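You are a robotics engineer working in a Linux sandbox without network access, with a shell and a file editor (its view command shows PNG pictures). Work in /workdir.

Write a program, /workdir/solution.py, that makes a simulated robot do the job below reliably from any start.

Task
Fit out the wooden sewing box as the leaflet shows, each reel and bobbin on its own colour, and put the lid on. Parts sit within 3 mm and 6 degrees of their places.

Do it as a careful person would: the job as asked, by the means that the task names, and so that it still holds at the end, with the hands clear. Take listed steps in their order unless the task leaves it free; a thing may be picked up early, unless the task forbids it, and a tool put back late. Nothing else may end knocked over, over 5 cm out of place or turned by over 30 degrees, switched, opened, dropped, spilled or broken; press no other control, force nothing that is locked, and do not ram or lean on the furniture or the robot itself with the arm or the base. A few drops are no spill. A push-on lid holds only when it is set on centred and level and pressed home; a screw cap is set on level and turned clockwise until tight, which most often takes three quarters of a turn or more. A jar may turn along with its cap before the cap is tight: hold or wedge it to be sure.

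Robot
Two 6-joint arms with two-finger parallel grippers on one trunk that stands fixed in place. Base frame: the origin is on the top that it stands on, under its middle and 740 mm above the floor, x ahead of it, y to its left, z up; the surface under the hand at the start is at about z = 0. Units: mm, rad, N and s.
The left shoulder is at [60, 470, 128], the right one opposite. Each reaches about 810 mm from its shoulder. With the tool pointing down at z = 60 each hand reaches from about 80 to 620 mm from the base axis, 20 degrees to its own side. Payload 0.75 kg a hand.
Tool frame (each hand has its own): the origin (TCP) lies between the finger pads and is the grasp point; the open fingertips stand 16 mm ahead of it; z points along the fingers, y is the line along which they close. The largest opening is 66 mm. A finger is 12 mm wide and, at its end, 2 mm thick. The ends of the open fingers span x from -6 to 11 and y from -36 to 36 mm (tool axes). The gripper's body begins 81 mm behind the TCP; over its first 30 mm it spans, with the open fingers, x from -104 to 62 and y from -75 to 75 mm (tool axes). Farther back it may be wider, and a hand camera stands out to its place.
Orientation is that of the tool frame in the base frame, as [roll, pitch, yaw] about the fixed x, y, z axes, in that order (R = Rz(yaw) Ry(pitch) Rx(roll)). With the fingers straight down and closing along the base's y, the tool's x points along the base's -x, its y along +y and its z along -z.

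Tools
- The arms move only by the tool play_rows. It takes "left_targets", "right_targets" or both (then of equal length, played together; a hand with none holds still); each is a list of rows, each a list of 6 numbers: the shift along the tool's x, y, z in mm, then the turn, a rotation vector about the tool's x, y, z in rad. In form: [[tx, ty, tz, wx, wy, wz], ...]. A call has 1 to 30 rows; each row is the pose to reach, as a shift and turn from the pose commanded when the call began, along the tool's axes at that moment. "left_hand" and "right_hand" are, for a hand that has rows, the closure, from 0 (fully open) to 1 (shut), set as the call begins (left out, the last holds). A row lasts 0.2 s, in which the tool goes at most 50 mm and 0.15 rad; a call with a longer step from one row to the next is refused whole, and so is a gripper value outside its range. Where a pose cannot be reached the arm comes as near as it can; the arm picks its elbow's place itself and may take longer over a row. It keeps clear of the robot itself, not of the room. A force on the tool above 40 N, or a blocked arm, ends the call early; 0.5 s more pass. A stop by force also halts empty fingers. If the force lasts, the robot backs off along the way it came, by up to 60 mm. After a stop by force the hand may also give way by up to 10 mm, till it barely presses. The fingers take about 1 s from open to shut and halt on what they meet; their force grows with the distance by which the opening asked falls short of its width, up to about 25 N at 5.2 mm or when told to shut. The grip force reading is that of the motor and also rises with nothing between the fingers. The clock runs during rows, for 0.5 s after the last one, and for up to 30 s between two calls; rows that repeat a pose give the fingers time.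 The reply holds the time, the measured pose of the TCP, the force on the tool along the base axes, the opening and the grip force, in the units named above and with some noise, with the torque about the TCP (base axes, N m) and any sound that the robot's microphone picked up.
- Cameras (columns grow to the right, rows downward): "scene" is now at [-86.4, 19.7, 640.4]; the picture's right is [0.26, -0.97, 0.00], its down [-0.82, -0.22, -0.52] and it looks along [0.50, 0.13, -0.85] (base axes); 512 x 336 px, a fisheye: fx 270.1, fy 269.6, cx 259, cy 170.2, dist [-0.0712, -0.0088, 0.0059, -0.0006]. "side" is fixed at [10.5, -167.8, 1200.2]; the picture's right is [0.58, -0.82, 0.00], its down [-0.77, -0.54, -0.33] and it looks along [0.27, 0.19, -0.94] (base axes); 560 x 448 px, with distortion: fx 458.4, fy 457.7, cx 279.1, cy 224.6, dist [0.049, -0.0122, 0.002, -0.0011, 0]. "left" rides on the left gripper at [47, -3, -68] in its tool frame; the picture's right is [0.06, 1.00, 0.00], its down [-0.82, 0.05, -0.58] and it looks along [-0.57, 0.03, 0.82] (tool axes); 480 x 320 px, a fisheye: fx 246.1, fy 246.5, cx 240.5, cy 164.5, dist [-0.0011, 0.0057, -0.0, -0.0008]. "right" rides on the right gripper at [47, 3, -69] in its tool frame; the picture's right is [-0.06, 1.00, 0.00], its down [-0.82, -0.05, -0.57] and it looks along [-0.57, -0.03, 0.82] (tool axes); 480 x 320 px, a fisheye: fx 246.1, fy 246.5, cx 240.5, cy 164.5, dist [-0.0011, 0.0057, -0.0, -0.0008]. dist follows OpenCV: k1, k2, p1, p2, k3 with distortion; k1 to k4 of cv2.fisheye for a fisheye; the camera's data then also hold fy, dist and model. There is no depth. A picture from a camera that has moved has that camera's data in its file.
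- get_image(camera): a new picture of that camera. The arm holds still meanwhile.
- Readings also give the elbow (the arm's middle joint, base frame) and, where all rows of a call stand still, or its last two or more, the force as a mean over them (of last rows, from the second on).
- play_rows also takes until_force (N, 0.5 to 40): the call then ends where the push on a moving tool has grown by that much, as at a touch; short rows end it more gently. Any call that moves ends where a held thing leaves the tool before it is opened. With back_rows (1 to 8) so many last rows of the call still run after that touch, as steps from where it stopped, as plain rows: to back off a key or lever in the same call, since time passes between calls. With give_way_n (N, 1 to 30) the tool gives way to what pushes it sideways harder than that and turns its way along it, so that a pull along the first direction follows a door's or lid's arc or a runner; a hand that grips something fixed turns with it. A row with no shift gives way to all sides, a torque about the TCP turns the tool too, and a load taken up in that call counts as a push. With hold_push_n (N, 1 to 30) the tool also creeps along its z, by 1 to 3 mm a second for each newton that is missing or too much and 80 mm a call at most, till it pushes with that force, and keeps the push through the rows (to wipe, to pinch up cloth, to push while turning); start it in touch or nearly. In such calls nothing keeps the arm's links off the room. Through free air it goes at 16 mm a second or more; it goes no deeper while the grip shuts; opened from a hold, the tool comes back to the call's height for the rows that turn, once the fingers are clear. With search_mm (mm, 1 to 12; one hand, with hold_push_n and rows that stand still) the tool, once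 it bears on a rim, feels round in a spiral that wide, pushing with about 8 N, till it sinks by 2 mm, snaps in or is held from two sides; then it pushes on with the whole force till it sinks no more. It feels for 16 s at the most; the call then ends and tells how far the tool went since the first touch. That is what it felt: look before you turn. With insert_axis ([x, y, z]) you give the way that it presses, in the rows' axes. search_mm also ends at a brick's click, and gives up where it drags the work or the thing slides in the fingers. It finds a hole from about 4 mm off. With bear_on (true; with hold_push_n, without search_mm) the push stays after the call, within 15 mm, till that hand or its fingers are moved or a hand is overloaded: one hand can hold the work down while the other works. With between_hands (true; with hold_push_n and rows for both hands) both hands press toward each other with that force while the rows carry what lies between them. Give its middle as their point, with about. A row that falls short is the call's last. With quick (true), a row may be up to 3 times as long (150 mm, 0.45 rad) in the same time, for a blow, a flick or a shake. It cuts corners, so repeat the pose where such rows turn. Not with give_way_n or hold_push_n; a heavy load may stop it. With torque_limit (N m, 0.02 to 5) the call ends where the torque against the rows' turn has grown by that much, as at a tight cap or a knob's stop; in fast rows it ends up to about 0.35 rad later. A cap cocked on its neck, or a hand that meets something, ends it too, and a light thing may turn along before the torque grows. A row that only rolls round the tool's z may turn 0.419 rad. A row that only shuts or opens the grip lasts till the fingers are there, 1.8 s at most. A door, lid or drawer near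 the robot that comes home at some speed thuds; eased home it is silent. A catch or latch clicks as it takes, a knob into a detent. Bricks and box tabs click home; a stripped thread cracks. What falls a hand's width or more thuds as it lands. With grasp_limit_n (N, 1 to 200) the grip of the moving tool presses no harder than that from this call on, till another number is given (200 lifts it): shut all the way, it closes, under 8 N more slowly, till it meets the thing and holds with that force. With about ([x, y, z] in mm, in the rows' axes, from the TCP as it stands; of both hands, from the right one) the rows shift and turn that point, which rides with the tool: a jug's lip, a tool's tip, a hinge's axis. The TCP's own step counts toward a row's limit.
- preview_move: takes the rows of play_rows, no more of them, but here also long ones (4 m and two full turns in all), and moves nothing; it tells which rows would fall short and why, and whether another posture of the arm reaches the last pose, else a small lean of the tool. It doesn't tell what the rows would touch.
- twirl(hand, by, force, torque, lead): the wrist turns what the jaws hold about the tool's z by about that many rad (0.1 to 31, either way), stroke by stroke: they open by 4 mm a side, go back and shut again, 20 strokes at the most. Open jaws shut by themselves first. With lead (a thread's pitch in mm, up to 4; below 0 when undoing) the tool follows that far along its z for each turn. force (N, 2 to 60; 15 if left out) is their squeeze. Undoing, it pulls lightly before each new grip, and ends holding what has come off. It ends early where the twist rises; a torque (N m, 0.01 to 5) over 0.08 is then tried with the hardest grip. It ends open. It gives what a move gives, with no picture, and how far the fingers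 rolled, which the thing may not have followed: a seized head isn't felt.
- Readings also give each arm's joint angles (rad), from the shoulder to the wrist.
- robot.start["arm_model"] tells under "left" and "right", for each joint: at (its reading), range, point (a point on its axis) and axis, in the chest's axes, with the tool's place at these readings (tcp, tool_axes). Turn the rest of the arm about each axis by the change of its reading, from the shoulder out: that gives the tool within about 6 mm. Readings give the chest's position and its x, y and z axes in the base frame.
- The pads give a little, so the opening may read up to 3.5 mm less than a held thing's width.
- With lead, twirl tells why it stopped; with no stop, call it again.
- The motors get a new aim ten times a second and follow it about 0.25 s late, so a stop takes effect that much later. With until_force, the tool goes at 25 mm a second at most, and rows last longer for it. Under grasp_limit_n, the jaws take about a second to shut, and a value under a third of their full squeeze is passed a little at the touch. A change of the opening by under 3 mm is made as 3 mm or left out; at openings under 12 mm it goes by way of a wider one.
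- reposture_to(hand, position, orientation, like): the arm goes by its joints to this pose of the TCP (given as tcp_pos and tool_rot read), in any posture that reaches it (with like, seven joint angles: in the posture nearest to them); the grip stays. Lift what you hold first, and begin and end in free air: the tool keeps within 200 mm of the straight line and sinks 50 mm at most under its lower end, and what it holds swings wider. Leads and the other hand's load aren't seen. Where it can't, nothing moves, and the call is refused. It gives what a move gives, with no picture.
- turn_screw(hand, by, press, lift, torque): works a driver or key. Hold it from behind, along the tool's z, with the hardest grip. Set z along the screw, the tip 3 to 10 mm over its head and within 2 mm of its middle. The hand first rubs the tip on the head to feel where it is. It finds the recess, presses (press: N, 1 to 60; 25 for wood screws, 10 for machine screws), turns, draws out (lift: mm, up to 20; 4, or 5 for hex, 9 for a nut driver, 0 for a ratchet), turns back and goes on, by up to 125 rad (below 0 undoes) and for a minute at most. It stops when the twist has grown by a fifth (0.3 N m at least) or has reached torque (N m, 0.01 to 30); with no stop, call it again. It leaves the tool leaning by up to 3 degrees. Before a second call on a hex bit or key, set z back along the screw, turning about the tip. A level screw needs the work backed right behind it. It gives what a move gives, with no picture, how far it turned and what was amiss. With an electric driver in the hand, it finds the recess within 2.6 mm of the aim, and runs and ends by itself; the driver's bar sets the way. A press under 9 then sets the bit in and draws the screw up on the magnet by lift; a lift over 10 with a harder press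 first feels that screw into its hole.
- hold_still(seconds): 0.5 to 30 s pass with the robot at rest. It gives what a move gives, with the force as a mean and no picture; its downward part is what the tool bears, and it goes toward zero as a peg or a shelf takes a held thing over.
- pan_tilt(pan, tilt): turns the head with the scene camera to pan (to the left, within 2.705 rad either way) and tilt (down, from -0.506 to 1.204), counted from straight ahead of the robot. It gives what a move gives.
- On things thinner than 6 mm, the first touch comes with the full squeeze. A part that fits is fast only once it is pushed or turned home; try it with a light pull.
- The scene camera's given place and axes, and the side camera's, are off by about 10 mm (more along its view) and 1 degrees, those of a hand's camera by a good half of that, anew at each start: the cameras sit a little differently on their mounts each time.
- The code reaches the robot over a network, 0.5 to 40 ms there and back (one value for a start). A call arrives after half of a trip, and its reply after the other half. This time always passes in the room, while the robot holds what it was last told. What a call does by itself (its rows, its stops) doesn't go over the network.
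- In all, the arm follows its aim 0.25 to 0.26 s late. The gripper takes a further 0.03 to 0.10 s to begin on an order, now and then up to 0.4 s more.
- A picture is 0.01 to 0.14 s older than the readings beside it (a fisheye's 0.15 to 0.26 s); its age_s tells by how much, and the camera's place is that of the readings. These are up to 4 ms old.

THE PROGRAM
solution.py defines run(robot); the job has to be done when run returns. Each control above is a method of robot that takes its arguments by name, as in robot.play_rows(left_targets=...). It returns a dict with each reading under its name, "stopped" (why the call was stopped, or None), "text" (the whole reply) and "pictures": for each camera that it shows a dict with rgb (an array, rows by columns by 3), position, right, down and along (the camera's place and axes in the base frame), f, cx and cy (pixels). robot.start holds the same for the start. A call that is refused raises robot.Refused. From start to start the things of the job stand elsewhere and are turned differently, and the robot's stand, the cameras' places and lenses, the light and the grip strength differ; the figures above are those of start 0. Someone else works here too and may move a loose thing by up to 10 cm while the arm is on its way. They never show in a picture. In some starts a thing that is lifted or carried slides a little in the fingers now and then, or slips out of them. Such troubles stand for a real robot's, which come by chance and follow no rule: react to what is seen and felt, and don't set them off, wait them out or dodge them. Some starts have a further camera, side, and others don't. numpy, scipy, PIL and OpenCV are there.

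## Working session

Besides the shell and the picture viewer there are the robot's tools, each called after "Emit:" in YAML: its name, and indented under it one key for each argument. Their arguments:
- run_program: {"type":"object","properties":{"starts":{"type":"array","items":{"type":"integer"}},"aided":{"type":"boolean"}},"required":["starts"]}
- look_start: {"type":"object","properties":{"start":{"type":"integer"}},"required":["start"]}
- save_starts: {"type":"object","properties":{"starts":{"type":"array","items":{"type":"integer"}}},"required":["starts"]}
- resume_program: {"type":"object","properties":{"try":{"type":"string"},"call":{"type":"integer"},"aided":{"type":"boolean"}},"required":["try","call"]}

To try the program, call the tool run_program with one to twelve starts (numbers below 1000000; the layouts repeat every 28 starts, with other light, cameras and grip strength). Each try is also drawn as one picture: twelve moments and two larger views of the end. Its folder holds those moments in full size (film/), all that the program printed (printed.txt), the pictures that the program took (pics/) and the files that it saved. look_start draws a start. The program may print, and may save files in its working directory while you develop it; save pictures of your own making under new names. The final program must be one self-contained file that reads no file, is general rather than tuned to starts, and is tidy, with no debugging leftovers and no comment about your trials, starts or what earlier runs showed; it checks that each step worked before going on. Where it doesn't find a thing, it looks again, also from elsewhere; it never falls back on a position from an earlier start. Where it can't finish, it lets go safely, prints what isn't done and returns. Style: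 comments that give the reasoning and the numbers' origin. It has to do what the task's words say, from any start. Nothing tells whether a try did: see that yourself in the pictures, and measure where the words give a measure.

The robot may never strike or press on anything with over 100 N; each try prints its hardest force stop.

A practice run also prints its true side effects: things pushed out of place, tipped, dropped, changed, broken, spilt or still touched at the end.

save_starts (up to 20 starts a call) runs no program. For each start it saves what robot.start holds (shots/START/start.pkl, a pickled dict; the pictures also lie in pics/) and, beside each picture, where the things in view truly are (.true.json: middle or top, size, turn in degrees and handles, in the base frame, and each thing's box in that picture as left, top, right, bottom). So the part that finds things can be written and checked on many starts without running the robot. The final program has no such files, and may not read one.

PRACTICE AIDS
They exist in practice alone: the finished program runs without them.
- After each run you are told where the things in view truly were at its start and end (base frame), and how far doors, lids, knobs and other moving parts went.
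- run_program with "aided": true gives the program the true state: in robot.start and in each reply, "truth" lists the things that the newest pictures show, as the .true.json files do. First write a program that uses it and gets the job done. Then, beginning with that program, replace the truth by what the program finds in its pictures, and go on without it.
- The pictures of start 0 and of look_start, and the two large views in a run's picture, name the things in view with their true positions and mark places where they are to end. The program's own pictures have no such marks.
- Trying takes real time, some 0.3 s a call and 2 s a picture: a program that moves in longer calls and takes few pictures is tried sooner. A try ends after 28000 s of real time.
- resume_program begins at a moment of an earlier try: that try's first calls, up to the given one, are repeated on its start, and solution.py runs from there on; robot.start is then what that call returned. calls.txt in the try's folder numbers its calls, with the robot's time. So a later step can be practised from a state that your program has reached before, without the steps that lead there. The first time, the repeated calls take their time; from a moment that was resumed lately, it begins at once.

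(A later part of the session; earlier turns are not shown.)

```bash
cd /workdir; cat src/b_shape.py src/c_fit.py src/g_box.py
```

```text
# ----------------------------------------------------------------------------------------------
# Shapes: things made of blocks and turned parts, which can be ray-cast and have edges
# ----------------------------------------------------------------------------------------------
# Colours of upward faces as the cameras show them where the table top reads TABLE. Only their
# ratios are used, so that brightness and colour cast drop out.
TABLE = (190, 180, 155)
WOOD = (182, 142, 90)
FELT = (130, 118, 91)
DIM = (70, 46, 20)
PAPER = (200, 185, 155)
BRASS = (160, 112, 30)
BLACK = (32, 30, 28)


class Shape:
    def __init__(self):
        self.blocks, self.segments, self.lines, self.rims = [], [], [], []
        self.solids, self.fixed, self.shiny = [], {}, False

    def solid(self, x, y, z, radius=0.0):
        """Room that the hands must keep out of: a block, grown sideways by radius."""
        self.solids.append([*np.mean([x, y, z], 1), *np.ptp([x, y, z], axis=1) / 2, radius])
        return self

    def post(self, x, y, z, radius):
        return self.solid((x, x), (y, y), z, radius)

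    def block(self, x, y, z, colour, shade=0.6, edges=True):
        """A block over the ranges x, y, z; its sides are darker than its top by shade."""
        self.blocks.append([x[0], y[0], z[0], x[1], y[1], z[1], *colour, shade])
        if edges:
            for a in (0, 1):
                for b in (0, 1):
                    self.line((x[0], y[a], z[b]), (x[1], y[a], z[b]))
                    self.line((x[a], y[0], z[b]), (x[a], y[1], z[b]))
                    self.line((x[a], y[b], z[0]), (x[a], y[b], z[1]))
        return self

    def line(self, a, b):
        self.lines.append([*a, *b])

    def turned(self, x, y, profile, colour, shade=0.6):
        """The surface that the (radius, z) points sweep about an upright axis through x, y."""
        for a, b in zip(profile, profile[1:]):
            self.segments.append([x, y, *a, *b, *colour, shade])
        for r, z in profile:
            if r > 0 and [x, y, r, z] not in self.rims:
                self.rims.append([x, y, r, z])
        return self

    def cast(self, eye, d):
        """Distance, colour and normal where rays from eye along d first meet the shape."""
        n = len(d)
        best, look, normal = np.full(n, np.inf), np.zeros((n, 4)), np.zeros((n, 3))
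        every = np.arange(n)
        d = np.where(np.abs(d) < 1e-9, 1e-9, d)
        if self.blocks:
            B = np.array(self.blocks, float)
            enter, leave = [], []
            for k in range(3):
                a, b = (B[:, k] - eye[k]) / d[:, k:k + 1], (B[:, k + 3] - eye[k]) / d[:, k:k + 1]
                enter.append(np.minimum(a, b))
                leave.append(np.maximum(a, b))
            t = np.maximum(np.maximum(enter[0], enter[1]), enter[2])
            t = np.where((t <= np.minimum(np.minimum(leave[0], leave[1]), leave[2])) & (t > 0), t, np.inf)
            i = t.argmin(1)
            axis = np.stack([e[every, i] for e in enter], 1).argmax(1)
            best, look = t[every, i], B[i, 6:]
            normal[every, axis] = -np.sign(d[every, axis])
        for x, y, segments, middle, reach in self.lathes():
            o = eye - (x, y, 0)
            to_middle = UP * middle - o
            near = np.flatnonzero(to_middle @ to_middle - (d @ to_middle) ** 2 < reach ** 2)
            if not len(near):
                continue
            e = d[near]
            dd, od, oo = (e[:, :2] ** 2).sum(1)[:, None], (e[:, :2] @ o[:2])[:, None], o[:2] @ o[:2]
            r0, z0, r1, z1 = segments[:, 2:6].T
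            level = np.abs(z1 - z0) < 1e-6
            slope = (r1 - r0) / np.where(level, 1, z1 - z0)
            r_eye, dz = r0 + slope * (o[2] - z0), e[:, 2:]
            a, b, c = dd - (slope * dz) ** 2, od - r_eye * slope * dz, oo - r_eye ** 2
            root = np.sqrt(np.maximum(b * b - a * c, 0))
            t = np.full(a.shape, np.inf)
            for sign in (-1, 1):
                s = (-b + sign * root) / np.where(np.abs(a) < 1e-12, 1e-12, a)
                z = o[2] + s * dz
                t = np.where((root > 0) & (s > 0) & (s < t) & ((z - z0) * (z - z1) <= 0) & ~level, s, t)
            s = (z0 - o[2]) / dz
            rr = oo + 2 * s * od + s * s * dd
            t = np.where(level & (s > 0) & ((rr - r0 ** 2) * (rr - r1 ** 2) <= 0), s, t)
            i = t.argmin(1)
            t = t[np.arange(len(near)), i]
            hit = t < best[near]
            i, t, e, near = i[hit], t[hit], e[hit], near[hit]
            out = unit((o + e * t[:, None])[:, :2])
            m = unit(np.c_[out * (z1 - z0)[i, None], (r0 - r1)[i]])
            best[near], look[near] = t, segments[i, 6:]
            normal[near] = -m * np.sign((m * e).sum(1))[:, None]
        return best, look, normal

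    def ball(self):
        """The middle and radius of a ball round all that can be seen of the shape."""
        if not hasattr(self, "bounds"):
            P = [b[k:k + 3] for b in self.blocks for k in (0, 3)]
            P += [(x + k * r, y + k * r, z) for x, y, r, z in self.rims for k in (-1, 1)]
            self.bounds = (np.min(P, 0) + np.max(P, 0)) / 2, norm(np.ptp(P, axis=0)) / 2 + 2
        return self.bounds

    def lathes(self):
        """The turned segments by axis, with a ball round each group to skip rays that miss it."""
        if not hasattr(self, "groups"):
            S, self.groups = np.array(self.segments, float).reshape(-1, 10), []
            for x, y in np.unique(S[:, :2], axis=0):
                G = S[(S[:, 0] == x) & (S[:, 1] == y)]
                z = G[:, [3, 5]]
                reach = np.hypot(G[:, [2, 4]].max(), np.ptp(z) / 2) + 0.1
                self.groups.append((x, y, G, (z.min() + z.max()) / 2, reach))
        return self.groups

    def edges(self, eye, spacing):
        """Points and tangents of all sharp edges, and of the outlines of turned parts from eye."""
        if spacing not in self.fixed:
            P, D = [np.zeros((0, 3))], [np.zeros((0, 3))]
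            for line in np.array(self.lines, float):
                a, b = line[:3], line[3:]
                n = int(norm(b - a) / (1.5 * spacing))
                P.append(a + np.outer((np.arange(n) + 0.5) / max(n, 1), b - a))
                D.append(np.tile(unit(b - a), (n, 1)))
            for x, y, r, z in self.rims:
                n = max(8, int(2 * np.pi * r / spacing))
                c, s = np.cos(np.arange(n) * 2 * np.pi / n), np.sin(np.arange(n) * 2 * np.pi / n)
                P.append(np.c_[x + r * c, y + r * s, np.full(n, z)])
                D.append(np.c_[-s, c, np.zeros(n)])
            self.fixed[spacing] = np.vstack(P), np.vstack(D)
        P, D = [[a] for a in self.fixed[spacing]]
        for x, y, r0, z0, r1, z1, *_ in self.segments:
            if z1 == z0:
                continue
            away, toward = np.hypot(eye[0] - x, eye[1] - y), np.arctan2(eye[1] - y, eye[0] - x)
            cos = (r0 + (r1 - r0) / (z1 - z0) * (eye[2] - z0)) / max(away, 1e-6)
            if abs(cos) >= 1:
                continue
            n = max(1, int(np.hypot(r1 - r0, z1 - z0) / spacing))
            for angle in (toward + np.arccos(cos), toward - np.arccos(cos)):
                c, s = np.cos(angle), np.sin(angle)
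                a, b = np.array([x + r0 * c, y + r0 * s, z0]), np.array([x + r1 * c, y + r1 * s, z1])
                P.append(a + np.outer((np.arange(n) + 0.5) / n, b - a))
                D.append(np.tile(unit(b - a), (n, 1)))
        return np.vstack(P), np.vstack(D)


def cast(scene, eye, d):
    """Distance, shaded colour and index (-1: the table) of what rays meet in [(shape, pose), ...]."""
    best = np.where(d[:, 2] < -1e-3, -eye[2] / np.minimum(d[:, 2], -1e-3), 1e4)
    colour, which = np.tile(np.array(TABLE, float), (len(d), 1)), np.full(len(d), -1)
    for i, (shape, T) in enumerate(scene):
        middle, radius = shape.ball()
        to_middle = apply(T, middle) - eye
        near = np.flatnonzero(to_middle @ to_middle - (d @ to_middle) ** 2 < radius ** 2)
        if len(near):
            t, look, normal = shape.cast(apply(inv(T), eye), d[near] @ T[:3, :3])
            hit = t < best[near]
            facing_up = np.clip(normal[hit] @ T[2, :3], 0, 1)[:, None]
            colour[near[hit]] = look[hit, :3] * (look[hit, 3:] + (1 - look[hit, 3:]) * facing_up)
            best[near[hit]], which[near[hit]] = t[hit], i
    return best, colour, which


# ----------------------------------------------------------------------------------------------
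# Fitting a shape's edges to a picture
# ----------------------------------------------------------------------------------------------
# Brightness and two colour differences of log RGB. Shadows change only the first, so it counts less.
OPPONENT = np.array([[0.2, 0.2, 0.2], [0.9, -0.9, 0.0], [0.45, 0.45, -0.9]]).T


def tone(rgb):
    return np.log(np.asarray(rgb, np.float32) + 12) @ OPPONENT


class Edges:
    """Points P with tangents D on a thing's edges, and the change of tone expected across each.

    A shiny thing mirrors what is round it, so that any clear change will do for its edges."""

    def __init__(self, view, P, D, change, shiny=False):
        self.view, self.P, self.D, self.change, self.shiny = view, P, D, change, shiny

    def __len__(self):
        return len(self.P)

    def where(self, T):
        uv = self.view.project(apply(T, self.P))
        along = unit(self.view.project(apply(T, self.P + 0.1 * self.D)) - uv)
        return uv, along, along[:, ::-1] * (1, -1)

    def profiles(self, T, reach):
        """Every half pixel across each edge: how fast the picture changes, and how well that suits."""
        uv, along, across = self.where(T)
        s = np.arange(-reach - 1.0, reach + 1.1, 0.5)
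        line = uv[:, None] + across[:, None] * s[None, :, None]
        rgb = sum(self.view.sample(line + k * along[:, None]) for k in (-1.0, 0.0, 1.0)) / 3
        slope = rgb[:, 2:] - rgb[:, :-2]
        change = (slope / (rgb[:, 1:-1] + 12)) @ OPPONENT
        likeness = (unit(change) * unit(self.change)[:, None]).sum(2)
        # The edge lies where the plain values change fastest; the logarithm's peak is off to the dark side.
        strength = norm((slope / (rgb.mean(1, keepdims=True) + 12)) @ OPPONENT, axis=2)
        clear = np.minimum(1, norm(change, axis=2) / (0.1 * norm(self.change, axis=1) + 1e-6)[:, None])
        good = np.clip((likeness - 0.3) / 0.5, 0, 1) * clear
        if self.shiny:
            # Less the slope of its surroundings (2.5 px), a soft shadow leaves nothing.
            change = np.float32(change[..., 0])
            strength = np.abs(change - cv2.GaussianBlur(change, (0, 1), 5, sigmaY=0.01)) * 2
            good = np.clip(strength / 0.015 - 0.4, 0, 1)
        return s[1:-1], strength, good * self.view.sees(line[:, 1:-1])

    def measure(self, T, reach):
        """For each edge the normal of the plane through the camera in which it is seen, and a weight."""
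        s, strength, good = self.profiles(T, reach)
        inner = strength[:, 1:-1]
        peak = (inner >= strength[:, :-2]) & (inner > strength[:, 2:])
        score = peak * good[:, 1:-1] * np.sqrt(inner) * np.exp(-0.5 * (s[1:-1] / reach) ** 2)
        k, i, found = score.argmax(1) + 1, np.arange(len(self)), score.max(1) > 0
        a, b, c = strength[i, k - 1], strength[i, k], strength[i, k + 1]
        offset = s[k] + 0.25 * (a - c) / np.minimum(a - 2 * b + c, -1e-9) * found
        uv, along, across = self.where(T)
        uv = uv + across * offset[:, None]
        plane = unit(np.cross(self.view.rays(uv), self.view.rays(uv + along)))
        return plane @ self.view.T[:3, :3].T, found * good[i, k] ** 2

    def misfit(self, T, plane):
        """The edges' distances from their planes in pixels, and how a step of T changes them."""
        P = apply(T, self.P)
        ray = P - self.view.T[:3, 3]
        plane = plane * (self.view.f / norm(ray, axis=1))[:, None]
        return (plane * ray).sum(1), np.c_[plane, np.cross(P - T[:3, 3], plane)]

    def slid(self, T, reach, turns=(0.0,)):
        """T after the slide and turn across the picture, within reach pixels, that suits the edges best."""
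        uv, _, across = self.where(T)
        s, strength, good = self.profiles(T, 1.5 * reach)
        good = cv2.GaussianBlur((good * np.minimum(strength / 0.1, 1)).astype(np.float32), (0, 1), 2.5, sigmaY=0.01)
        grid = np.arange(-reach, reach + 0.1, 1.5)
        slides, best = np.stack(np.meshgrid(grid, grid), -1).reshape(-1, 2), (-1, None)
        for turn in turns:
            swing = turn * (uv - uv.mean(0))[:, ::-1] * (1, -1)
            k = np.round((slides @ across.T + (swing * across).sum(1) - s[0]) * 2).astype(int)
            score = good[np.arange(len(uv)), np.clip(k, 0, len(s) - 1)].mean(1)
            best = max(best, (score.max(), swing + slides[score.argmax()]), key=lambda b: b[0])
        R = Rotation.align_vectors(self.view.rays(uv + best[1]), self.view.rays(uv))[0].as_matrix()
        return self.view.T @ pose(R=R) @ inv(self.view.T) @ T


def visible_edges(view, shape, T, others=(), spacing=2.5):
    """The edges of a shape at T that the view should show clearly, with the others in the way."""
    eye, to_camera = view.T[:3, 3], inv(view.T) @ T
    P, D = shape.edges(apply(inv(T), eye), spacing)
    Q = apply(to_camera, P)
    uv = view.pixels(Q)
    along = view.pixels(apply(to_camera, P + 0.1 * D)) - uv
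    # An edge seen nearly end on (under 0.2 of its full size) has no clear direction.
    keep = view.sees(uv, 3) & (norm(along, axis=1) > 0.02 * view.f / norm(Q, axis=1))
    P, D, Q, uv, across = P[keep], D[keep], Q[keep], uv[keep], unit(along[keep])[:, ::-1] * (1, -1)
    scene = [(shape, T), *others]
    keep = cast(scene, eye, unit(Q) @ view.T[:3, :3].T)[0] > norm(Q, axis=1) - 0.7
    P, D, uv, across = P[keep], D[keep], uv[keep], across[keep]
    sides = np.vstack([uv + k * across for k in (-1.6, -0.4, 0.4, 1.6)])
    _, colour, which = cast(scene, eye, view.rays(sides) @ view.T[:3, :3].T)
    colour, own = tone(colour).reshape(4, -1, 3), (which.reshape(4, -1)[1:3] == 0).any(0)
    change = colour[2] - colour[1]
    # Another edge within 1.6 px would pull this one aside; a change under 0.1 is lost in the grain.
    crowding = norm(colour[0] - colour[1], axis=1) + norm(colour[3] - colour[2], axis=1)
    keep = own & (norm(change, axis=1) > 0.1) & (crowding < 0.6 * norm(change, axis=1))
    if shape.shiny:
        keep |= np.not_equal(*(which.reshape(4, -1)[1:3] == 0))
    keep &= view.sees(uv + 3 * across) & view.sees(uv - 3 * across)
    return Edges(view, P[keep], D[keep], change[keep], shape.shiny)


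class Fit:
    """The pose T at which a thing's edges suit the pictures best.

    edges_at(T) lists the Edges in each picture, prior is the information (6 x 6) that the first
    guess carries, and each reach is one round that seeks the edges within so many pixels.
    The result holds the pictures' own information, the number of edges and the share that was met."""

    def __init__(self, edges_at, guess, prior, reaches=(6, 3, 2), begin=None):
        self.T, self.info, self.count, self.share = guess if begin is None else begin, np.zeros((6, 6)), 0, 0.0
        for reach in reaches:
            seen = [(e, *e.measure(self.T, reach)) for e in edges_at(self.T) if len(e)]
            if not seen:
                self.info, self.count, self.share = np.zeros((6, 6)), 0, 0.0
                return
            good = np.concatenate([w for _, _, w in seen])
            for _ in range(5):
                r, J = (np.concatenate(a) for a in zip(*(e.misfit(self.T, plane) for e, plane, _ in seen)))
                # Cauchy weights. Neighbours share their errors, so each edge counts as good to 1 px only.
                w = good / (1 + (4 * r / reach) ** 2)
                self.info = J.T * w @ J
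                pull = J.T @ (w * r) + prior @ gap(self.T, guess)
                self.T = step(self.T, -np.linalg.solve(self.info + prior, pull))
            self.count, self.share = len(r), np.mean((good > 0.3) & (np.abs(r) < 1))


def information(shift, turn):
    """The information of a pose known to so many mm and rad (one number each, or one for each axis)."""
    return np.diag(1 / np.r_[np.ones(3) * shift, np.ones(3) * turn] ** 2)


def see_box(rig, arm, view, others=(), slide=0):
    """Fit the box to a hand camera's picture and calibrate by it. Returns the fit, or None if it isn't there."""
    view.T, guess = rig.camera(arm.side, view.q), rig.box()
    seen = inv(view.T) @ guess

    def misfit(x):
        return gap(rig.camera(arm.side, view.q, x) @ seen, rig.box(x))

    # What the calibration can't explain: 0.3 mm and 1 mrad at the camera.
    lever = np.eye(6)
    lever[:3, 3:] = -skew(guess[:3, 3] - view.T[:3, 3])
    play = lever @ np.linalg.inv(information(0.3, 0.001)) @ lever.T
    J = rig.slope(misfit, rig.x)[1]
    prior = np.linalg.inv(J @ rig.P @ J.T + play + np.linalg.inv(information((3, 3, 0.1), (1e-4, 1e-4, 0.02))))
    begin = guess
    if slide:
        edges = visible_edges(view, BOX, guess, others, 5)
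        begin = edges.slid(guess, slide, np.linspace(-0.075, 0.075, 11)) if len(edges) > 50 else guess
    fit = Fit(lambda T: [visible_edges(view, BOX, T, others)], guess, prior, (10, 6, 3, 2) if slide else (4, 2), begin)
    if fit.count < 150 or fit.share < 0.55:
        return None
    seen, noise = inv(view.T) @ fit.T, np.linalg.inv(fit.info + information(50, 0.2)) + play
    rig.loosen_box(0.1)
    fit.surprise = rig.surprise(misfit, noise)
    if fit.surprise > 25:
        rig.loosen_box(10)
    rig.learn(misfit, noise)
    view.box_seen = seen
    anchor(rig, arm, view)
    return fit


def anchor(rig, arm, view):
    """Near the box, the picture tells better where the hand is than the calibration does."""
    if view.box_seen is not None:
        view.T = rig.box() @ inv(view.box_seen)
        arm.tweak = view.T @ inv(rig.camera(arm.side, view.q))
```

```bash
cd /workdir; cat src/h_room.py src/i_plan.py
```

```text
# ----------------------------------------------------------------------------------------------
# What stands in the room, and how near to it a pose takes the arm
# ----------------------------------------------------------------------------------------------
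def hand_balls(opening):
    """Balls (x, y, z, radius) that cover the hand; those of the body hold 10 mm to spare."""
    balls = []
    for h in (0, 4, 9, 14, 20, 27, 34, 42, 50, 62, 75):
        k = min(h, 50)
        for x in np.linspace(-1.7 - 0.365 * k, 8.5 + 0.2 * k + 0.3 * (h - k), 3 + k // 12):
            for y in (0.1 * k, 2 + 0.45 * k):
                balls += [(x, sign * (opening / 2 + y), 16.5 - h, 0) for sign in (-1, 1)]
    balls += [(x, y, -98, 27) for x in (-12, 12) for y in (-58, -29, 0, 29, 58)]
    balls += [(46, 0, -82, 30), (-76, -12, -122, 42), (-76, 12, -122, 42), (-35, 0, -130, 45), (0, 0, -145, 50)]
    return np.array(balls, float)


def link_balls(side, T, q):
    """Balls that cover the wrist, the forearm and the upper arm for each pose T with joints q."""
    out, high = ELBOW_OUT * np.cos(q[:, 1]) + UPPER_ARM * np.sin(q[:, 1]), UPPER_ARM * np.cos(q[:, 1])
    elbow = SHOULDER[side] + np.c_[out * np.cos(q[:, 0]), out * np.sin(q[:, 0]), high - ELBOW_OUT * np.sin(q[:, 1])]
    wrist = T[:, :3, 3] - HAND * T[:, :3, 2]
    centres = [wrist + k * (elbow - wrist) for k in (0, 0.25, 0.5, 0.75, 1)] + [(elbow + SHOULDER[side]) / 2]
    return np.stack(centres, 1), np.full(6, 50.0)


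def arm_figure(side, T, q, opening):
    """An arm with its tool at T as a shape, for the other arm to see and to keep clear of."""
    s, sizes = Shape(), [((-30, 30), (-76, 76), (-118, -80)), ((20, 64), (-20, 20), (-110, -62)),
                         ((-105, 45), (-35, 35), (-165, -92)), ((-35, 35), (-35, 35), (-235, -160))]
    for low, high in ((0, 10), (10, 22), (22, 36), (36, 50), (50, 90)):
        h = min(high, 55)
        sizes += [((-2 - 0.365 * h, 9 + 0.2 * h), sorted((k * opening / 2, k * (opening / 2 + 2 + 0.45 * h))),
                   (17 - high, 17 - low)) for k in (-1, 1)]
    for size in sizes:
        s.block(*size, BLACK, 1, False).solid(*size)
    for x, y, z in apply(inv(T), link_balls(side, T[None], q[None])[0][0]):
        s.post(x, y, (z - 40, z + 40), 40)
    return s, T


def outline_balls(part):
    """Points round the underside and the top of a part."""
    if part.round:
        a = np.arange(8) * np.pi / 4
        ring = part.width / 2 * np.c_[np.cos(a), np.sin(a)]
    else:
        x, y = part.solids[0][3:5]
        ring = np.array([(i, j) for i in np.linspace(-x, x, 13) for j in np.linspace(-y, y, 2 + int(y / 15))])
    return np.array([(*p, z, 0) for p in ring for z in (0, 2 * part.solids[0][5])])


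def clearances(shape, T, P, radii):
    """For each set of balls in P (sets x balls x 3), its distance from each solid of a shape, up to 30 mm."""
    S, Q = np.array(shape.solids), apply(inv(T), np.nan_to_num(P))
    half = S[:, 3:6] + S[:, 6:] * (1, 1, 0)
    reach = radii[:, None] + 30
    sets, balls = np.nonzero(((Q > (S[:, :3] - half).min(0) - reach) & (Q < (S[:, :3] + half).max(0) + reach)).all(2))
    result = np.full((len(P), len(S)), 30.0)
    if len(sets):
        x, y, z = (np.abs(Q[sets, balls, k:k + 1] - S[:, k]).astype(np.float32) - S[:, k + 3].astype(np.float32)
                   for k in range(3))
        level = np.hypot(np.maximum(x, 0), np.maximum(y, 0)) + np.minimum(np.maximum(x, y), 0) - S[:, 6].astype(np.float32)
        d = np.hypot(np.maximum(level, 0), np.maximum(z, 0)) + np.minimum(np.maximum(level, z), 0)
        which, first = np.unique(sets, return_index=True)
        result[which] = np.minimum(np.minimum.reduceat(d - radii[balls, None], first), 30)
    return result


class Room:
    def __init__(self, rig):
        self.rig, self.kit = rig, kit()
        self.box, self.rack = Thing("box", BOX), Thing("rack", RACK)
        self.board, self.leaflet = Thing("board", BOARD), Thing("leaflet", LEAFLET)
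        self.walls, self.refused = {}, []
        # The table, and the mast of the robot's head, which leans back from its foot.
        self.ground = Shape().solid((-900, 900), (-900, 900), (-100, 0))
        self.ground.post(10, 0, (0, 130), 52).post(-20, 0, (0, 700), 45)
        self.feet = Shape().turned(10, 0, [(52, 0), (52, 30), (30, 30), (30, 300), (0, 300)], BLACK, 1)
        for x, y, _ in SHOULDER.values():
            self.feet.post(x, y, (0, 8), 102).post(x, y, (0, 75), 67).post(x, y, (0, 190), 62)
            self.feet.turned(x, y, [(102, 0), (102, 8), (67, 8), (62, 190), (0, 190)], BLACK, 1)

    def things(self, but=()):
        """All things whose places are known; what sits in the box goes with it."""
        self.box.T = self.rig.box()
        for thing in self.kit:
            if thing.seated:
                thing.T = self.box.T @ thing.seat
        return [t for t in (self.box, self.rack, self.board, self.leaflet, *self.walls.values(), *self.kit)
                if t.T is not None and t not in but]

    def scene(self, but=()):
        return [(t.shape, t.T) for t in self.things(but)]

    def distances(self, P, radii, but=(), more=()):
        scene = [(self.ground, np.eye(4)), *self.scene(but), *more]
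        return np.hstack([clearances(shape, T, P, radii) for shape, T in scene])

    def hand_distances(self, side, T, q, balls, but=(), more=()):
        """The distance from every solid for each pose T of a hand covered by these balls."""
        P = T[:, None, :3, 3] + np.einsum("nij,bj->nbi", T[:, :3, :3], balls[:, :3])
        links, radii = link_balls(side, T, q)
        return np.c_[self.distances(np.concatenate([P, links], 1), np.r_[balls[:, 3], radii], but, more),
                     clearances(self.feet, np.eye(4), P, balls[:, 3])]


# ----------------------------------------------------------------------------------------------
# Choosing a grasp
# ----------------------------------------------------------------------------------------------
# The point between the pads that takes a part: the blades' middle, 7.5 mm from their tips.
PAD = np.array([3.0, 0.0, 9.0])
# A carried part's underside passes 12 mm over the box's rim.
CARRY_LEVEL = RIM + 12
TILTS = np.array([0, 8, -8, 16, -16, 24, -24, 32, -32, 40, -40, 46, -46, 52]) * DEG


def opening_to_take(part):
    return min(part.width + 15, FULL_OPENING)


def opening_to_leave(part):
    return part.width + 4


def above(T, thing_T):
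    """The tool's pose T, raised till the part that it holds at thing_T can be carried."""
    return T + np.outer([0, 0, 1, 0], [0, 0, 0, 1]) * max(CARRY_LEVEL - thing_T[2, 3], 25)


def grasps(part, holds=None, tilts=TILTS, shallow=False):
    """Poses of the tool on a part [grasp, alike, 4, 4] and their costs.

    Poses that are alike differ by a turn of the part that makes no difference to it.
    A shallow grasp, 4 mm nearer to the tips, keeps them off the table under a lying part."""
    if part.round:
        spins = [np.arange(24) * np.pi / 12]
    else:
        spins = [(a, a + np.pi) for a in (np.arange(12) * np.pi / 12 if part is LID else (0,))]
    poses, costs = [], []
    for rank, (x, z) in enumerate(holds or part.holds):
        for tilt in tilts:
            R = pointing(0, tilt)
            G = pose((x, 0, z) - R @ (PAD + 4 * UP * shallow), R)
            poses += [[flat_pose(0, 0, 0, a) @ G for a in alike] for alike in spins]
            # The camera measures a held part best from a little to the side.
            costs += [12 * (tilt - 3 * DEG) ** 2 * (2 if tilt < 0 else 1) + (abs(x) / 25 if x else rank)] * len(spins)
    return np.array(poses), np.array(costs)


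def squared(part, T):
    """A round part's pose, spun so that its y axis is level: pads that close along y are level then."""
    if not part.round or lean(T) < 0.05:
        return T
    y = unit(np.cross(UP, T[:3, 2]))
    return pose(T[:3, 3], np.stack([np.cross(y, T[:3, 2]), y, T[:3, 2]], 1))


def pose_costs(room, side, tools, thing, thing_T, opening, more=(), least=0.5):
    """What speaks against each of many tool poses at a part; infinite where the arm can't work so."""
    T = tools.reshape(-1, 4, 4)
    q = room.rig.joints(side, T)
    spare = np.minimum(slack(side, q), slack(side, room.rig.joints(side, above(T, thing_T))))
    for refused_side, refused in room.refused:
        alike = (norm(T[:, :3, 3] - refused[:3, 3], axis=1) < 20) & (norm(T[:, :3, :3] - refused[:3, :3], axis=(1, 2)) < 0.4)
        spare[alike & (side == refused_side)] = -1
    cost, ok = np.full(len(T), np.inf), np.flatnonzero(spare > 0.02)
    if len(ok):
        d = room.hand_distances(side, T[ok], q[ok], hand_balls(opening), [thing], more)
        cost[ok] = (np.maximum(7 - d, 0) ** 2).sum(1) / 5 + np.maximum(20 - d, 0).sum(1) / 100
        cost[ok] += 150 * np.maximum(0.2 - spare[ok], 0) ** 2 + 0.05 * q[ok, 5] ** 2
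        cost[ok[d.min(1) < least]] = np.inf
    return cost.reshape(tools.shape[:-2])


class Plan:
    """Take a thing with the tool at take (in the thing's axes), and bring it to goal with the tool at leave.

    There it is fitted in its "seat", set on the "table", or passed to the other "hand"."""

    def __init__(self, cost, side, take, leave, goal, onto):
        self.cost, self.side, self.take, self.leave, self.goal, self.onto = cost, side, take, leave, goal, onto


def plans(room, thing, start, goals, onto, sides=("left", "right"), more=(), **kinds):
    """The ways to bring a thing from start to one of the goals in one grasp, the best first."""
    part, found, lying = thing.shape, [], lean(start) > 1
    G, base = grasps(part, shallow=lying and part.width < 25, **kinds)
    flip = pose((0, 0, part.height), rot((np.pi, 0, 0)))
    for side in sides:
        for turn in (np.eye(4), flip) if part.flips and lying else (np.eye(4),):
            take = pose_costs(room, side, start @ turn @ G, thing, start, opening_to_take(part), more)
            ok = np.flatnonzero(np.isfinite(take.min(1)))
            for goal in goals if len(ok) else ():
                leave = pose_costs(room, side, goal @ G[ok], thing, goal, opening_to_leave(part))
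                if onto == "seat":
                    leave += base[ok, None] + 40 * lean(goal) + 2 * (goal[2, 3] - thing.seat[2, 3] - part.drop)
                else:
                    leave += base[ok, None] / 4
                for i, row in zip(ok, leave):
                    k = take[i].argmin()
                    found += [Plan(take[i, k] + row[j], side, turn @ G[i, k], G[i, j], goal, onto)
                              for j in np.argsort(row)[:2] if np.isfinite(row[j])]
    return sorted(found, key=lambda p: p.cost)


def seat_goals(room, thing):
    """Where a thing may be let go in the box."""
    goals = [raised(room.rig.box() @ thing.seat, thing.shape.drop)]
    if thing.shape.width > 40:
        # A wide part leaves the fingers little room. If need be it is let go 4 mm higher, or leaning.
        goals += [raised(goals[0], 4) @ pose(R=rot(np.array(w) * 5 * DEG))
                  for w in ((0, 0, 0), (1, 1, 0), (1, -1, 0), (-1, 1, 0), (-1, -1, 0))]
    return goals


def cheapest(options):
    return options[0].cost if options else np.inf


def free_spots(room, thing, sides, count):
    """Places on the table with room for the hand round them, which these arms reach at their ease."""
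    spots = np.array([(x, y, 30.0) for x in range(140, 480, 20) for y in range(-320, 500, 20)])
    room_left = room.distances(spots[:, None], np.array([40.0]), [thing])[:, 1:].min(1)
    cost = np.where(room_left > thing.shape.width / 2 - 10, (30 - room_left) / 10, np.inf)
    for side in sides:
        cost += np.maximum(np.abs(norm((spots - SHOULDER[side])[:, :2], axis=1) - 390) - 70, 0) / 25
    chosen = []
    while len(chosen) < count and np.isfinite(cost.min()):
        chosen.append(spots[cost.argmin(), :2])
        cost[norm(spots[:, :2] - chosen[-1], axis=1) < 55] = np.inf
    return chosen


def by_table(room, thing, start, side, count=6):
    """The best first move for standing a round part on the table, from where this arm can seat it."""
    best, seat = None, seat_goals(room, thing)
    goals = [flat_pose(*p) for p in free_spots(room, thing, {side, "left" if start[1, 3] > 0 else "right"}, count)]
    firsts = plans(room, thing, start, goals, "table")
    for goal in goals:
        first = next((p for p in firsts if p.goal is goal), None)
        if first and (best is None or first.cost < best.cost):
            first.cost += cheapest(plans(room, thing, goal, seat, "seat", [side])) + 6
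            best = first if best is None or first.cost < best.cost else best
    return [best] if best and np.isfinite(best.cost) else []


def by_turning(room, thing, start):
    """The best move for laying a lying part down where, and pointing so that, it can be stood up."""
    part, side = thing.shape, "left" if start[1, 3] > -30 else "right"
    spots, goals = free_spots(room, thing, [side], 3), []
    for p in spots:
        for yaw in np.arange(8) * np.pi / 4:
            goal = flat_pose(*p, part.width / 2, yaw) @ pose((-part.height / 2, 0, 0), rot((0, np.pi / 2, 0)))
            goals.append((cheapest(plans(room, thing, goal, [flat_pose(*p)], "table", [side], tilts=TILTS[-5:])), goal))
    goals = [goal for cost, goal in sorted(goals, key=lambda g: g[0])[:6] if np.isfinite(cost)]
    return plans(room, thing, start, goals, "table", holds=[(0, part.height / 2)], tilts=np.r_[np.pi / 2 + TILTS, -np.pi / 2 + TILTS])


def by_hand(room, thing, start, side):
    """The best first move for passing a divider in the air to the arm on this side."""
    part, giver, best = thing.shape, "left" if side == "right" else "right", None
    goals = [flat_pose(x, 0, CARRY_LEVEL + 20, np.pi / 2) for x in (260, 330, 400)]
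    ends = [(k * (part.half_length - 22), part.holds[0][1]) for k in (-1, 1)]
    firsts = plans(room, thing, start, goals, "hand", [giver], holds=ends)
    # The giver has to lean well away toward its own side, to leave room for the taker.
    for first in sorted(firsts, key=lambda p: p.cost - 0.2 * abs(apply(p.goal @ p.leave, (0, 0, -100))[1]))[:14]:
        T = first.goal @ first.leave
        figure = arm_figure(giver, T, room.rig.joints(giver, T), opening_to_leave(part))
        first.cost += cheapest(plans(room, thing, first.goal, seat_goals(room, thing), "seat", [side], [figure]))
        best = first if best is None or first.cost < best.cost else best
    return [best] if best and np.isfinite(best.cost) else []


def next_move(room, thing):
    """The best next move that brings a thing toward its seat, or None."""
    part, start, seats = thing.shape, squared(thing.shape, thing.T), seat_goals(room, thing)
    options = plans(room, thing, start, seats, "seat")[:1] if lean(start) < (0.1 if part.round else 1) else []
    G, base = grasps(part)
    ease = {side: min((pose_costs(room, side, seat @ G, thing, seat, opening_to_leave(part)).min(1) + base).min()
                      + 10 * (seat is not seats[0]) for seat in seats) for side in SHOULDER}
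    for side in sorted(ease, key=ease.get):
        # A second grasp is a risk of its own: it pays only if it eases the seating by much.
        if ease[side] + 10 < cheapest(options) and part is not LID:
            options += by_table(room, thing, start, side) if part.round else by_hand(room, thing, start, side)
            options.sort(key=lambda p: p.cost)
    if not options and part.round:
        options = by_turning(room, thing, start) if lean(start) > 1 else plans(room, thing, start, seats, "seat")
    return options[0] if options else None
```

```bash
cd /workdir; cat src/j_worker.py; cat exp8.py
```

```text
# ----------------------------------------------------------------------------------------------
# Moving the hands about and measuring with their cameras
# ----------------------------------------------------------------------------------------------
PARK = {"left": pose((320, 420, 240), pointing()), "right": pose((320, -420, 240), pointing())}


def camera_pose(target, azimuth, slant, distance):
    """The tool's pose for a look at target: toward azimuth, slant off the vertical, from that far.

    The camera looks 35 degrees off the fingers; the target comes 12 degrees off its axis, clear of them."""
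    R = pointing(azimuth, slant - 23 * DEG)
    ray = np.array([np.cos(azimuth) * np.sin(slant), np.sin(azimuth) * np.sin(slant), -np.cos(slant)])
    return pose(target - ray * distance - R @ (47, 0, -68.5), R)


def bearing(side, point):
    return np.arctan2(point[1] - SHOULDER[side][1], point[0] - SHOULDER[side][0])


def spacing_for(shape):
    return 1.3 if getattr(shape, "round", False) else 2.5


def in_axes(R, info):
    """An information matrix for a thing's own axes R, along the room's axes."""
    R = np.kron(np.eye(2), R[:3, :3])
    return R @ info @ R.T


class Worker:
    def __init__(self, robot):
        self.robot, self.rig = robot, Rig()
        self.room = Room(self.rig)
        self.arms = {side: Arm(robot, self.rig, side) for side in SHOULDER}
        self.arms["left"].mate, self.arms["right"].mate = self.arms["right"], self.arms["left"]

    def figure(self, arm):
        return arm_figure(arm.side, arm.tool, arm.q, arm.width)

    def clearance(self, arm, T, q):
        """The least distance of the arm and its load from anything, for each pose T with joints q."""
        balls = hand_balls(arm.width)
        if arm.held:
            load = outline_balls(arm.held.shape)
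            balls = np.vstack([balls, np.c_[apply(arm.hold, load[:, :3]), load[:, 3]]])
        return self.room.hand_distances(arm.side, T, q, balls, [arm.held], [self.figure(arm.mate)]).min(1)

    def route(self, arm, T):
        """The joints' way to T, arched as high as it takes to keep 8 mm from everything; or None."""
        end, s = self.rig.joints(arm.side, T), np.linspace(0, 1, 41)[:, None]
        low, high = np.minimum(RANGE[arm.side][0], arm.q), np.maximum(RANGE[arm.side][1], arm.q)
        arches = [(0, 0), (0.06, 0), (0, 0.12), (0.12, 0.12), (0.25, -0.15), (0, 0.35), (0.25, 0.3), (0.5, -0.35), (0.55, 0)]
        for steep in (1.5, 6):
            for shoulder, elbow in arches:
                arch = np.minimum(1, steep * np.sin(np.pi * s)) * (0, -shoulder, -elbow, 0, shoulder + elbow, 0)
                path = np.clip(arm.q + s * (end - arm.q) + arch, low, high)
                if np.isfinite(path).all():
                    tools = np.array([self.rig.tool(arm.side, q) for q in path])
                    d = self.clearance(arm, tools, path)
                    gone = np.r_[0, np.cumsum(norm(np.diff(tools[:, :3, 3], axis=0), axis=1))]
                    # Where the way begins or ends closer than that, it only has to gain room from there.
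                    if (d > np.minimum(8, np.minimum(d[0] + gone / 10, d[-1] + (gone[-1] - gone) / 10) - 1)).all():
                        return path
        return None

    def travel(self, arm, T, rest=3, **options):
        path = self.route(arm, T)
        if path is None:
            raise Trouble("there is no clear way for the " + arm.side + " arm")
        arm.tweak = np.eye(4)
        arm.follow(path, 42, rest, **options)
        self.carry(arm)

    def carry(self, arm):
        if arm.held:
            arm.held.T = arm.tool @ arm.hold

    def rise(self, arm, rest=0):
        """Lift the hand straight up, till it and its load are over the box's rim."""
        lowest = min(apply(arm.tool, PAD)[2] - 9, (arm.tool @ arm.hold)[2, 3] if arm.held else np.inf)
        lift = CARRY_LEVEL - lowest
        while lift > 3 and slack(arm.side, arm.joints(raised(arm.tool, lift))) < -0.02:
            lift -= 3
        if lift > 3:
            arm.line(raised(arm.tool, lift), 25, rest)
        self.carry(arm)

    def park(self, arm):
        if norm(arm.tool[:3, 3] - PARK[arm.side][:3, 3]) > 40:
            self.rise(arm)
            self.travel(arm, PARK[arm.side], 0)

    def go_and_look(self, arm, poses, slide=0):
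        """A picture from the first of these tool poses that the arm can get to, or None."""
        self.rise(arm)
        poses = np.array(poses)
        q = self.rig.joints(arm.side, poses)
        ok = np.flatnonzero(slack(arm.side, q) > 0.04)
        for i in ok[self.clearance(arm, poses[ok], q[ok]) > 18][:4] if len(ok) else ():
            try:
                self.travel(arm, poses[i], **arm.opened(FULL_OPENING))
                return self.look(arm, slide)
            except Trouble:
                continue
        return None

    def look(self, arm, slide=0):
        """A picture, placed by the box if enough of that is in it."""
        view = arm.look()
        self.carry(arm)
        view.others = [self.figure(arm.mate)]
        view.box_fit = see_box(self.rig, arm, view, self.room.scene([self.room.box]) + view.others, slide)
        return view

    def fit(self, thing, views, guess, prior, reaches, begin=None):
        others, shape = self.room.scene([thing]), thing.shape
        return Fit(lambda T: [visible_edges(v, shape, T, others + v.others, spacing_for(shape)) for v in views],
                   guess, prior, reaches, begin)

    def slid(self, thing, view, guess, reach):
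        """The guess, slid across the picture by up to reach mm to where the thing's edges suit best."""
        edges = visible_edges(view, thing.shape, guess, self.room.scene([thing]) + view.others, spacing_for(thing.shape))
        pixels = min(reach * view.f / norm(guess[:3, 3] - view.T[:3, 3]), 30)
        return edges.slid(guess, round(pixels)) if len(edges) > 10 else guess

    def refit(self, thing, views, spread):
        """Measure a thing at rest anew, within some spread (mm) of where it was. Returns whether it is there."""
        tipped = 0.05 < lean(thing.T) < 1.4
        turn = (0.08, 0.08, 0.05) if tipped else (0.012, 0.012, 0.05) if lean(thing.T) < 1 else (0.04, 0.04, 0.15)
        prior = information((spread, spread, 2), turn)
        fits = [self.fit(thing, views, thing.T, prior, (4, 3, 2), begin)
                for begin in (thing.T, self.slid(thing, views[-1], thing.T, 1.5 * spread))]
        fit = max(fits, key=lambda f: f.share)
        note("refit", thing.name, fit.count, fit.share, gap(fit.T, thing.T)[:3])
        if fit.count < 15 or fit.share < 0.35:
            return False
        thing.T = fit.T
        return True

    def measure_load(self, arm, helper=None, fresh=False):
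        """Look at what the hand holds. Returns the pictures; the helper's shows a long thing from the side."""
        thing, eyes = arm.held, [arm, helper] if helper else [arm]
        views = [self.look(eye) for eye in eyes]
        for eye, view in zip(eyes, views):
            anchor(self.rig, eye, view)
        tool = views[0].T @ inv(self.rig.mount(arm.side))
        guess = tool @ arm.first_hold
        # The pads fix the thing along their y; along x and z, and about y, it can slip.
        close = information((1.5, 0.6, 1.5), (0.02, 0.02, 0.01)) if fresh else information((0.4, 0.3, 0.4), 0.006)
        kept = self.fit(thing, views, guess, in_axes(tool, close), (4, 3, 2))
        loose = in_axes(tool, information((4, 0.6, 4), (0.03, 0.12, 0.01)))
        begins = [guess, self.slid(thing, views[-1], guess, 8), raised(guess, -5)]
        moved = max((self.fit(thing, views, guess, loose, (8, 5, 3, 2), T) for T in begins), key=lambda f: f.share)
        slipped = moved.share > kept.share + 0.12
        fit = moved if slipped else kept
        note("load", kept.count, kept.share, moved.share, gap(inv(tool) @ fit.T, arm.first_hold), "w", arm.width)
        if not arm.holds(thing.shape) or fit.share < 0.2:
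            raise Trouble("the " + thing.name + " has slipped")
        arm.hold = inv(tool) @ fit.T
        if fresh or slipped or helper:
            arm.first_hold = arm.hold
        self.carry(arm)
        return views


def run2(robot):
    J=Job(robot);a=J.arms['right'];R=[]
    for b in J.arms.values(): b.sync()
    fr=pose((0,0,45))
    def creep(goal,top,st,g,kap,tag):
        before=a.joints(raised(goal,top)@inv(fr))
        for h in np.arange(top-st,-0.01,-st):
            want=a.joints(raised(goal,h)@inv(fr));here=a.tool@fr
            miss=gap(raised(goal,h+st),here)*(1,1,0.5,0.5,0.5,1)
            d=want-before+g*np.linalg.solve(jacobian(a.side,a.q,here[:3,3]),miss);before=want
            way=np.where(np.abs(d)>3e-4,np.sign(d),a.way)
            k=np.array([kap,0,0,kap,0,kap])
            aim=a.aim+d+k*(a.lag(a.q,a.way)-a.lag(a.q,way));a.way=way
            a.play([aim]);R.append((tag,h,gap(a.tool@fr,raised(goal,h)),a.q.copy()))
    try:
      for name,p,tilt in (('e9',(300,20,60),0),('e13',(280,20,60),24)):
        for st,g,kap in ((1,0,0),(1,.5,0),(1,.5,.5),(1,.9,0),(1,.9,.5),(1,.3,.5)):
          for rep in range(3):
            T=pose(np.array(p)+(rep*7,rep*5,60),pointing(1.0,tilt*DEG))
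            if not R: J.room.rig.put_box(flat_pose(900,900),1);J.travel(a,raised(T,60))
            a.line(raised(T,30),20,1);a.line(raised(T,14),10,1)
            creep(T@fr,14,st,g,kap,(name,st,g,kap))
    finally: pickle.dump(R,open('r.pkl','wb'))
```

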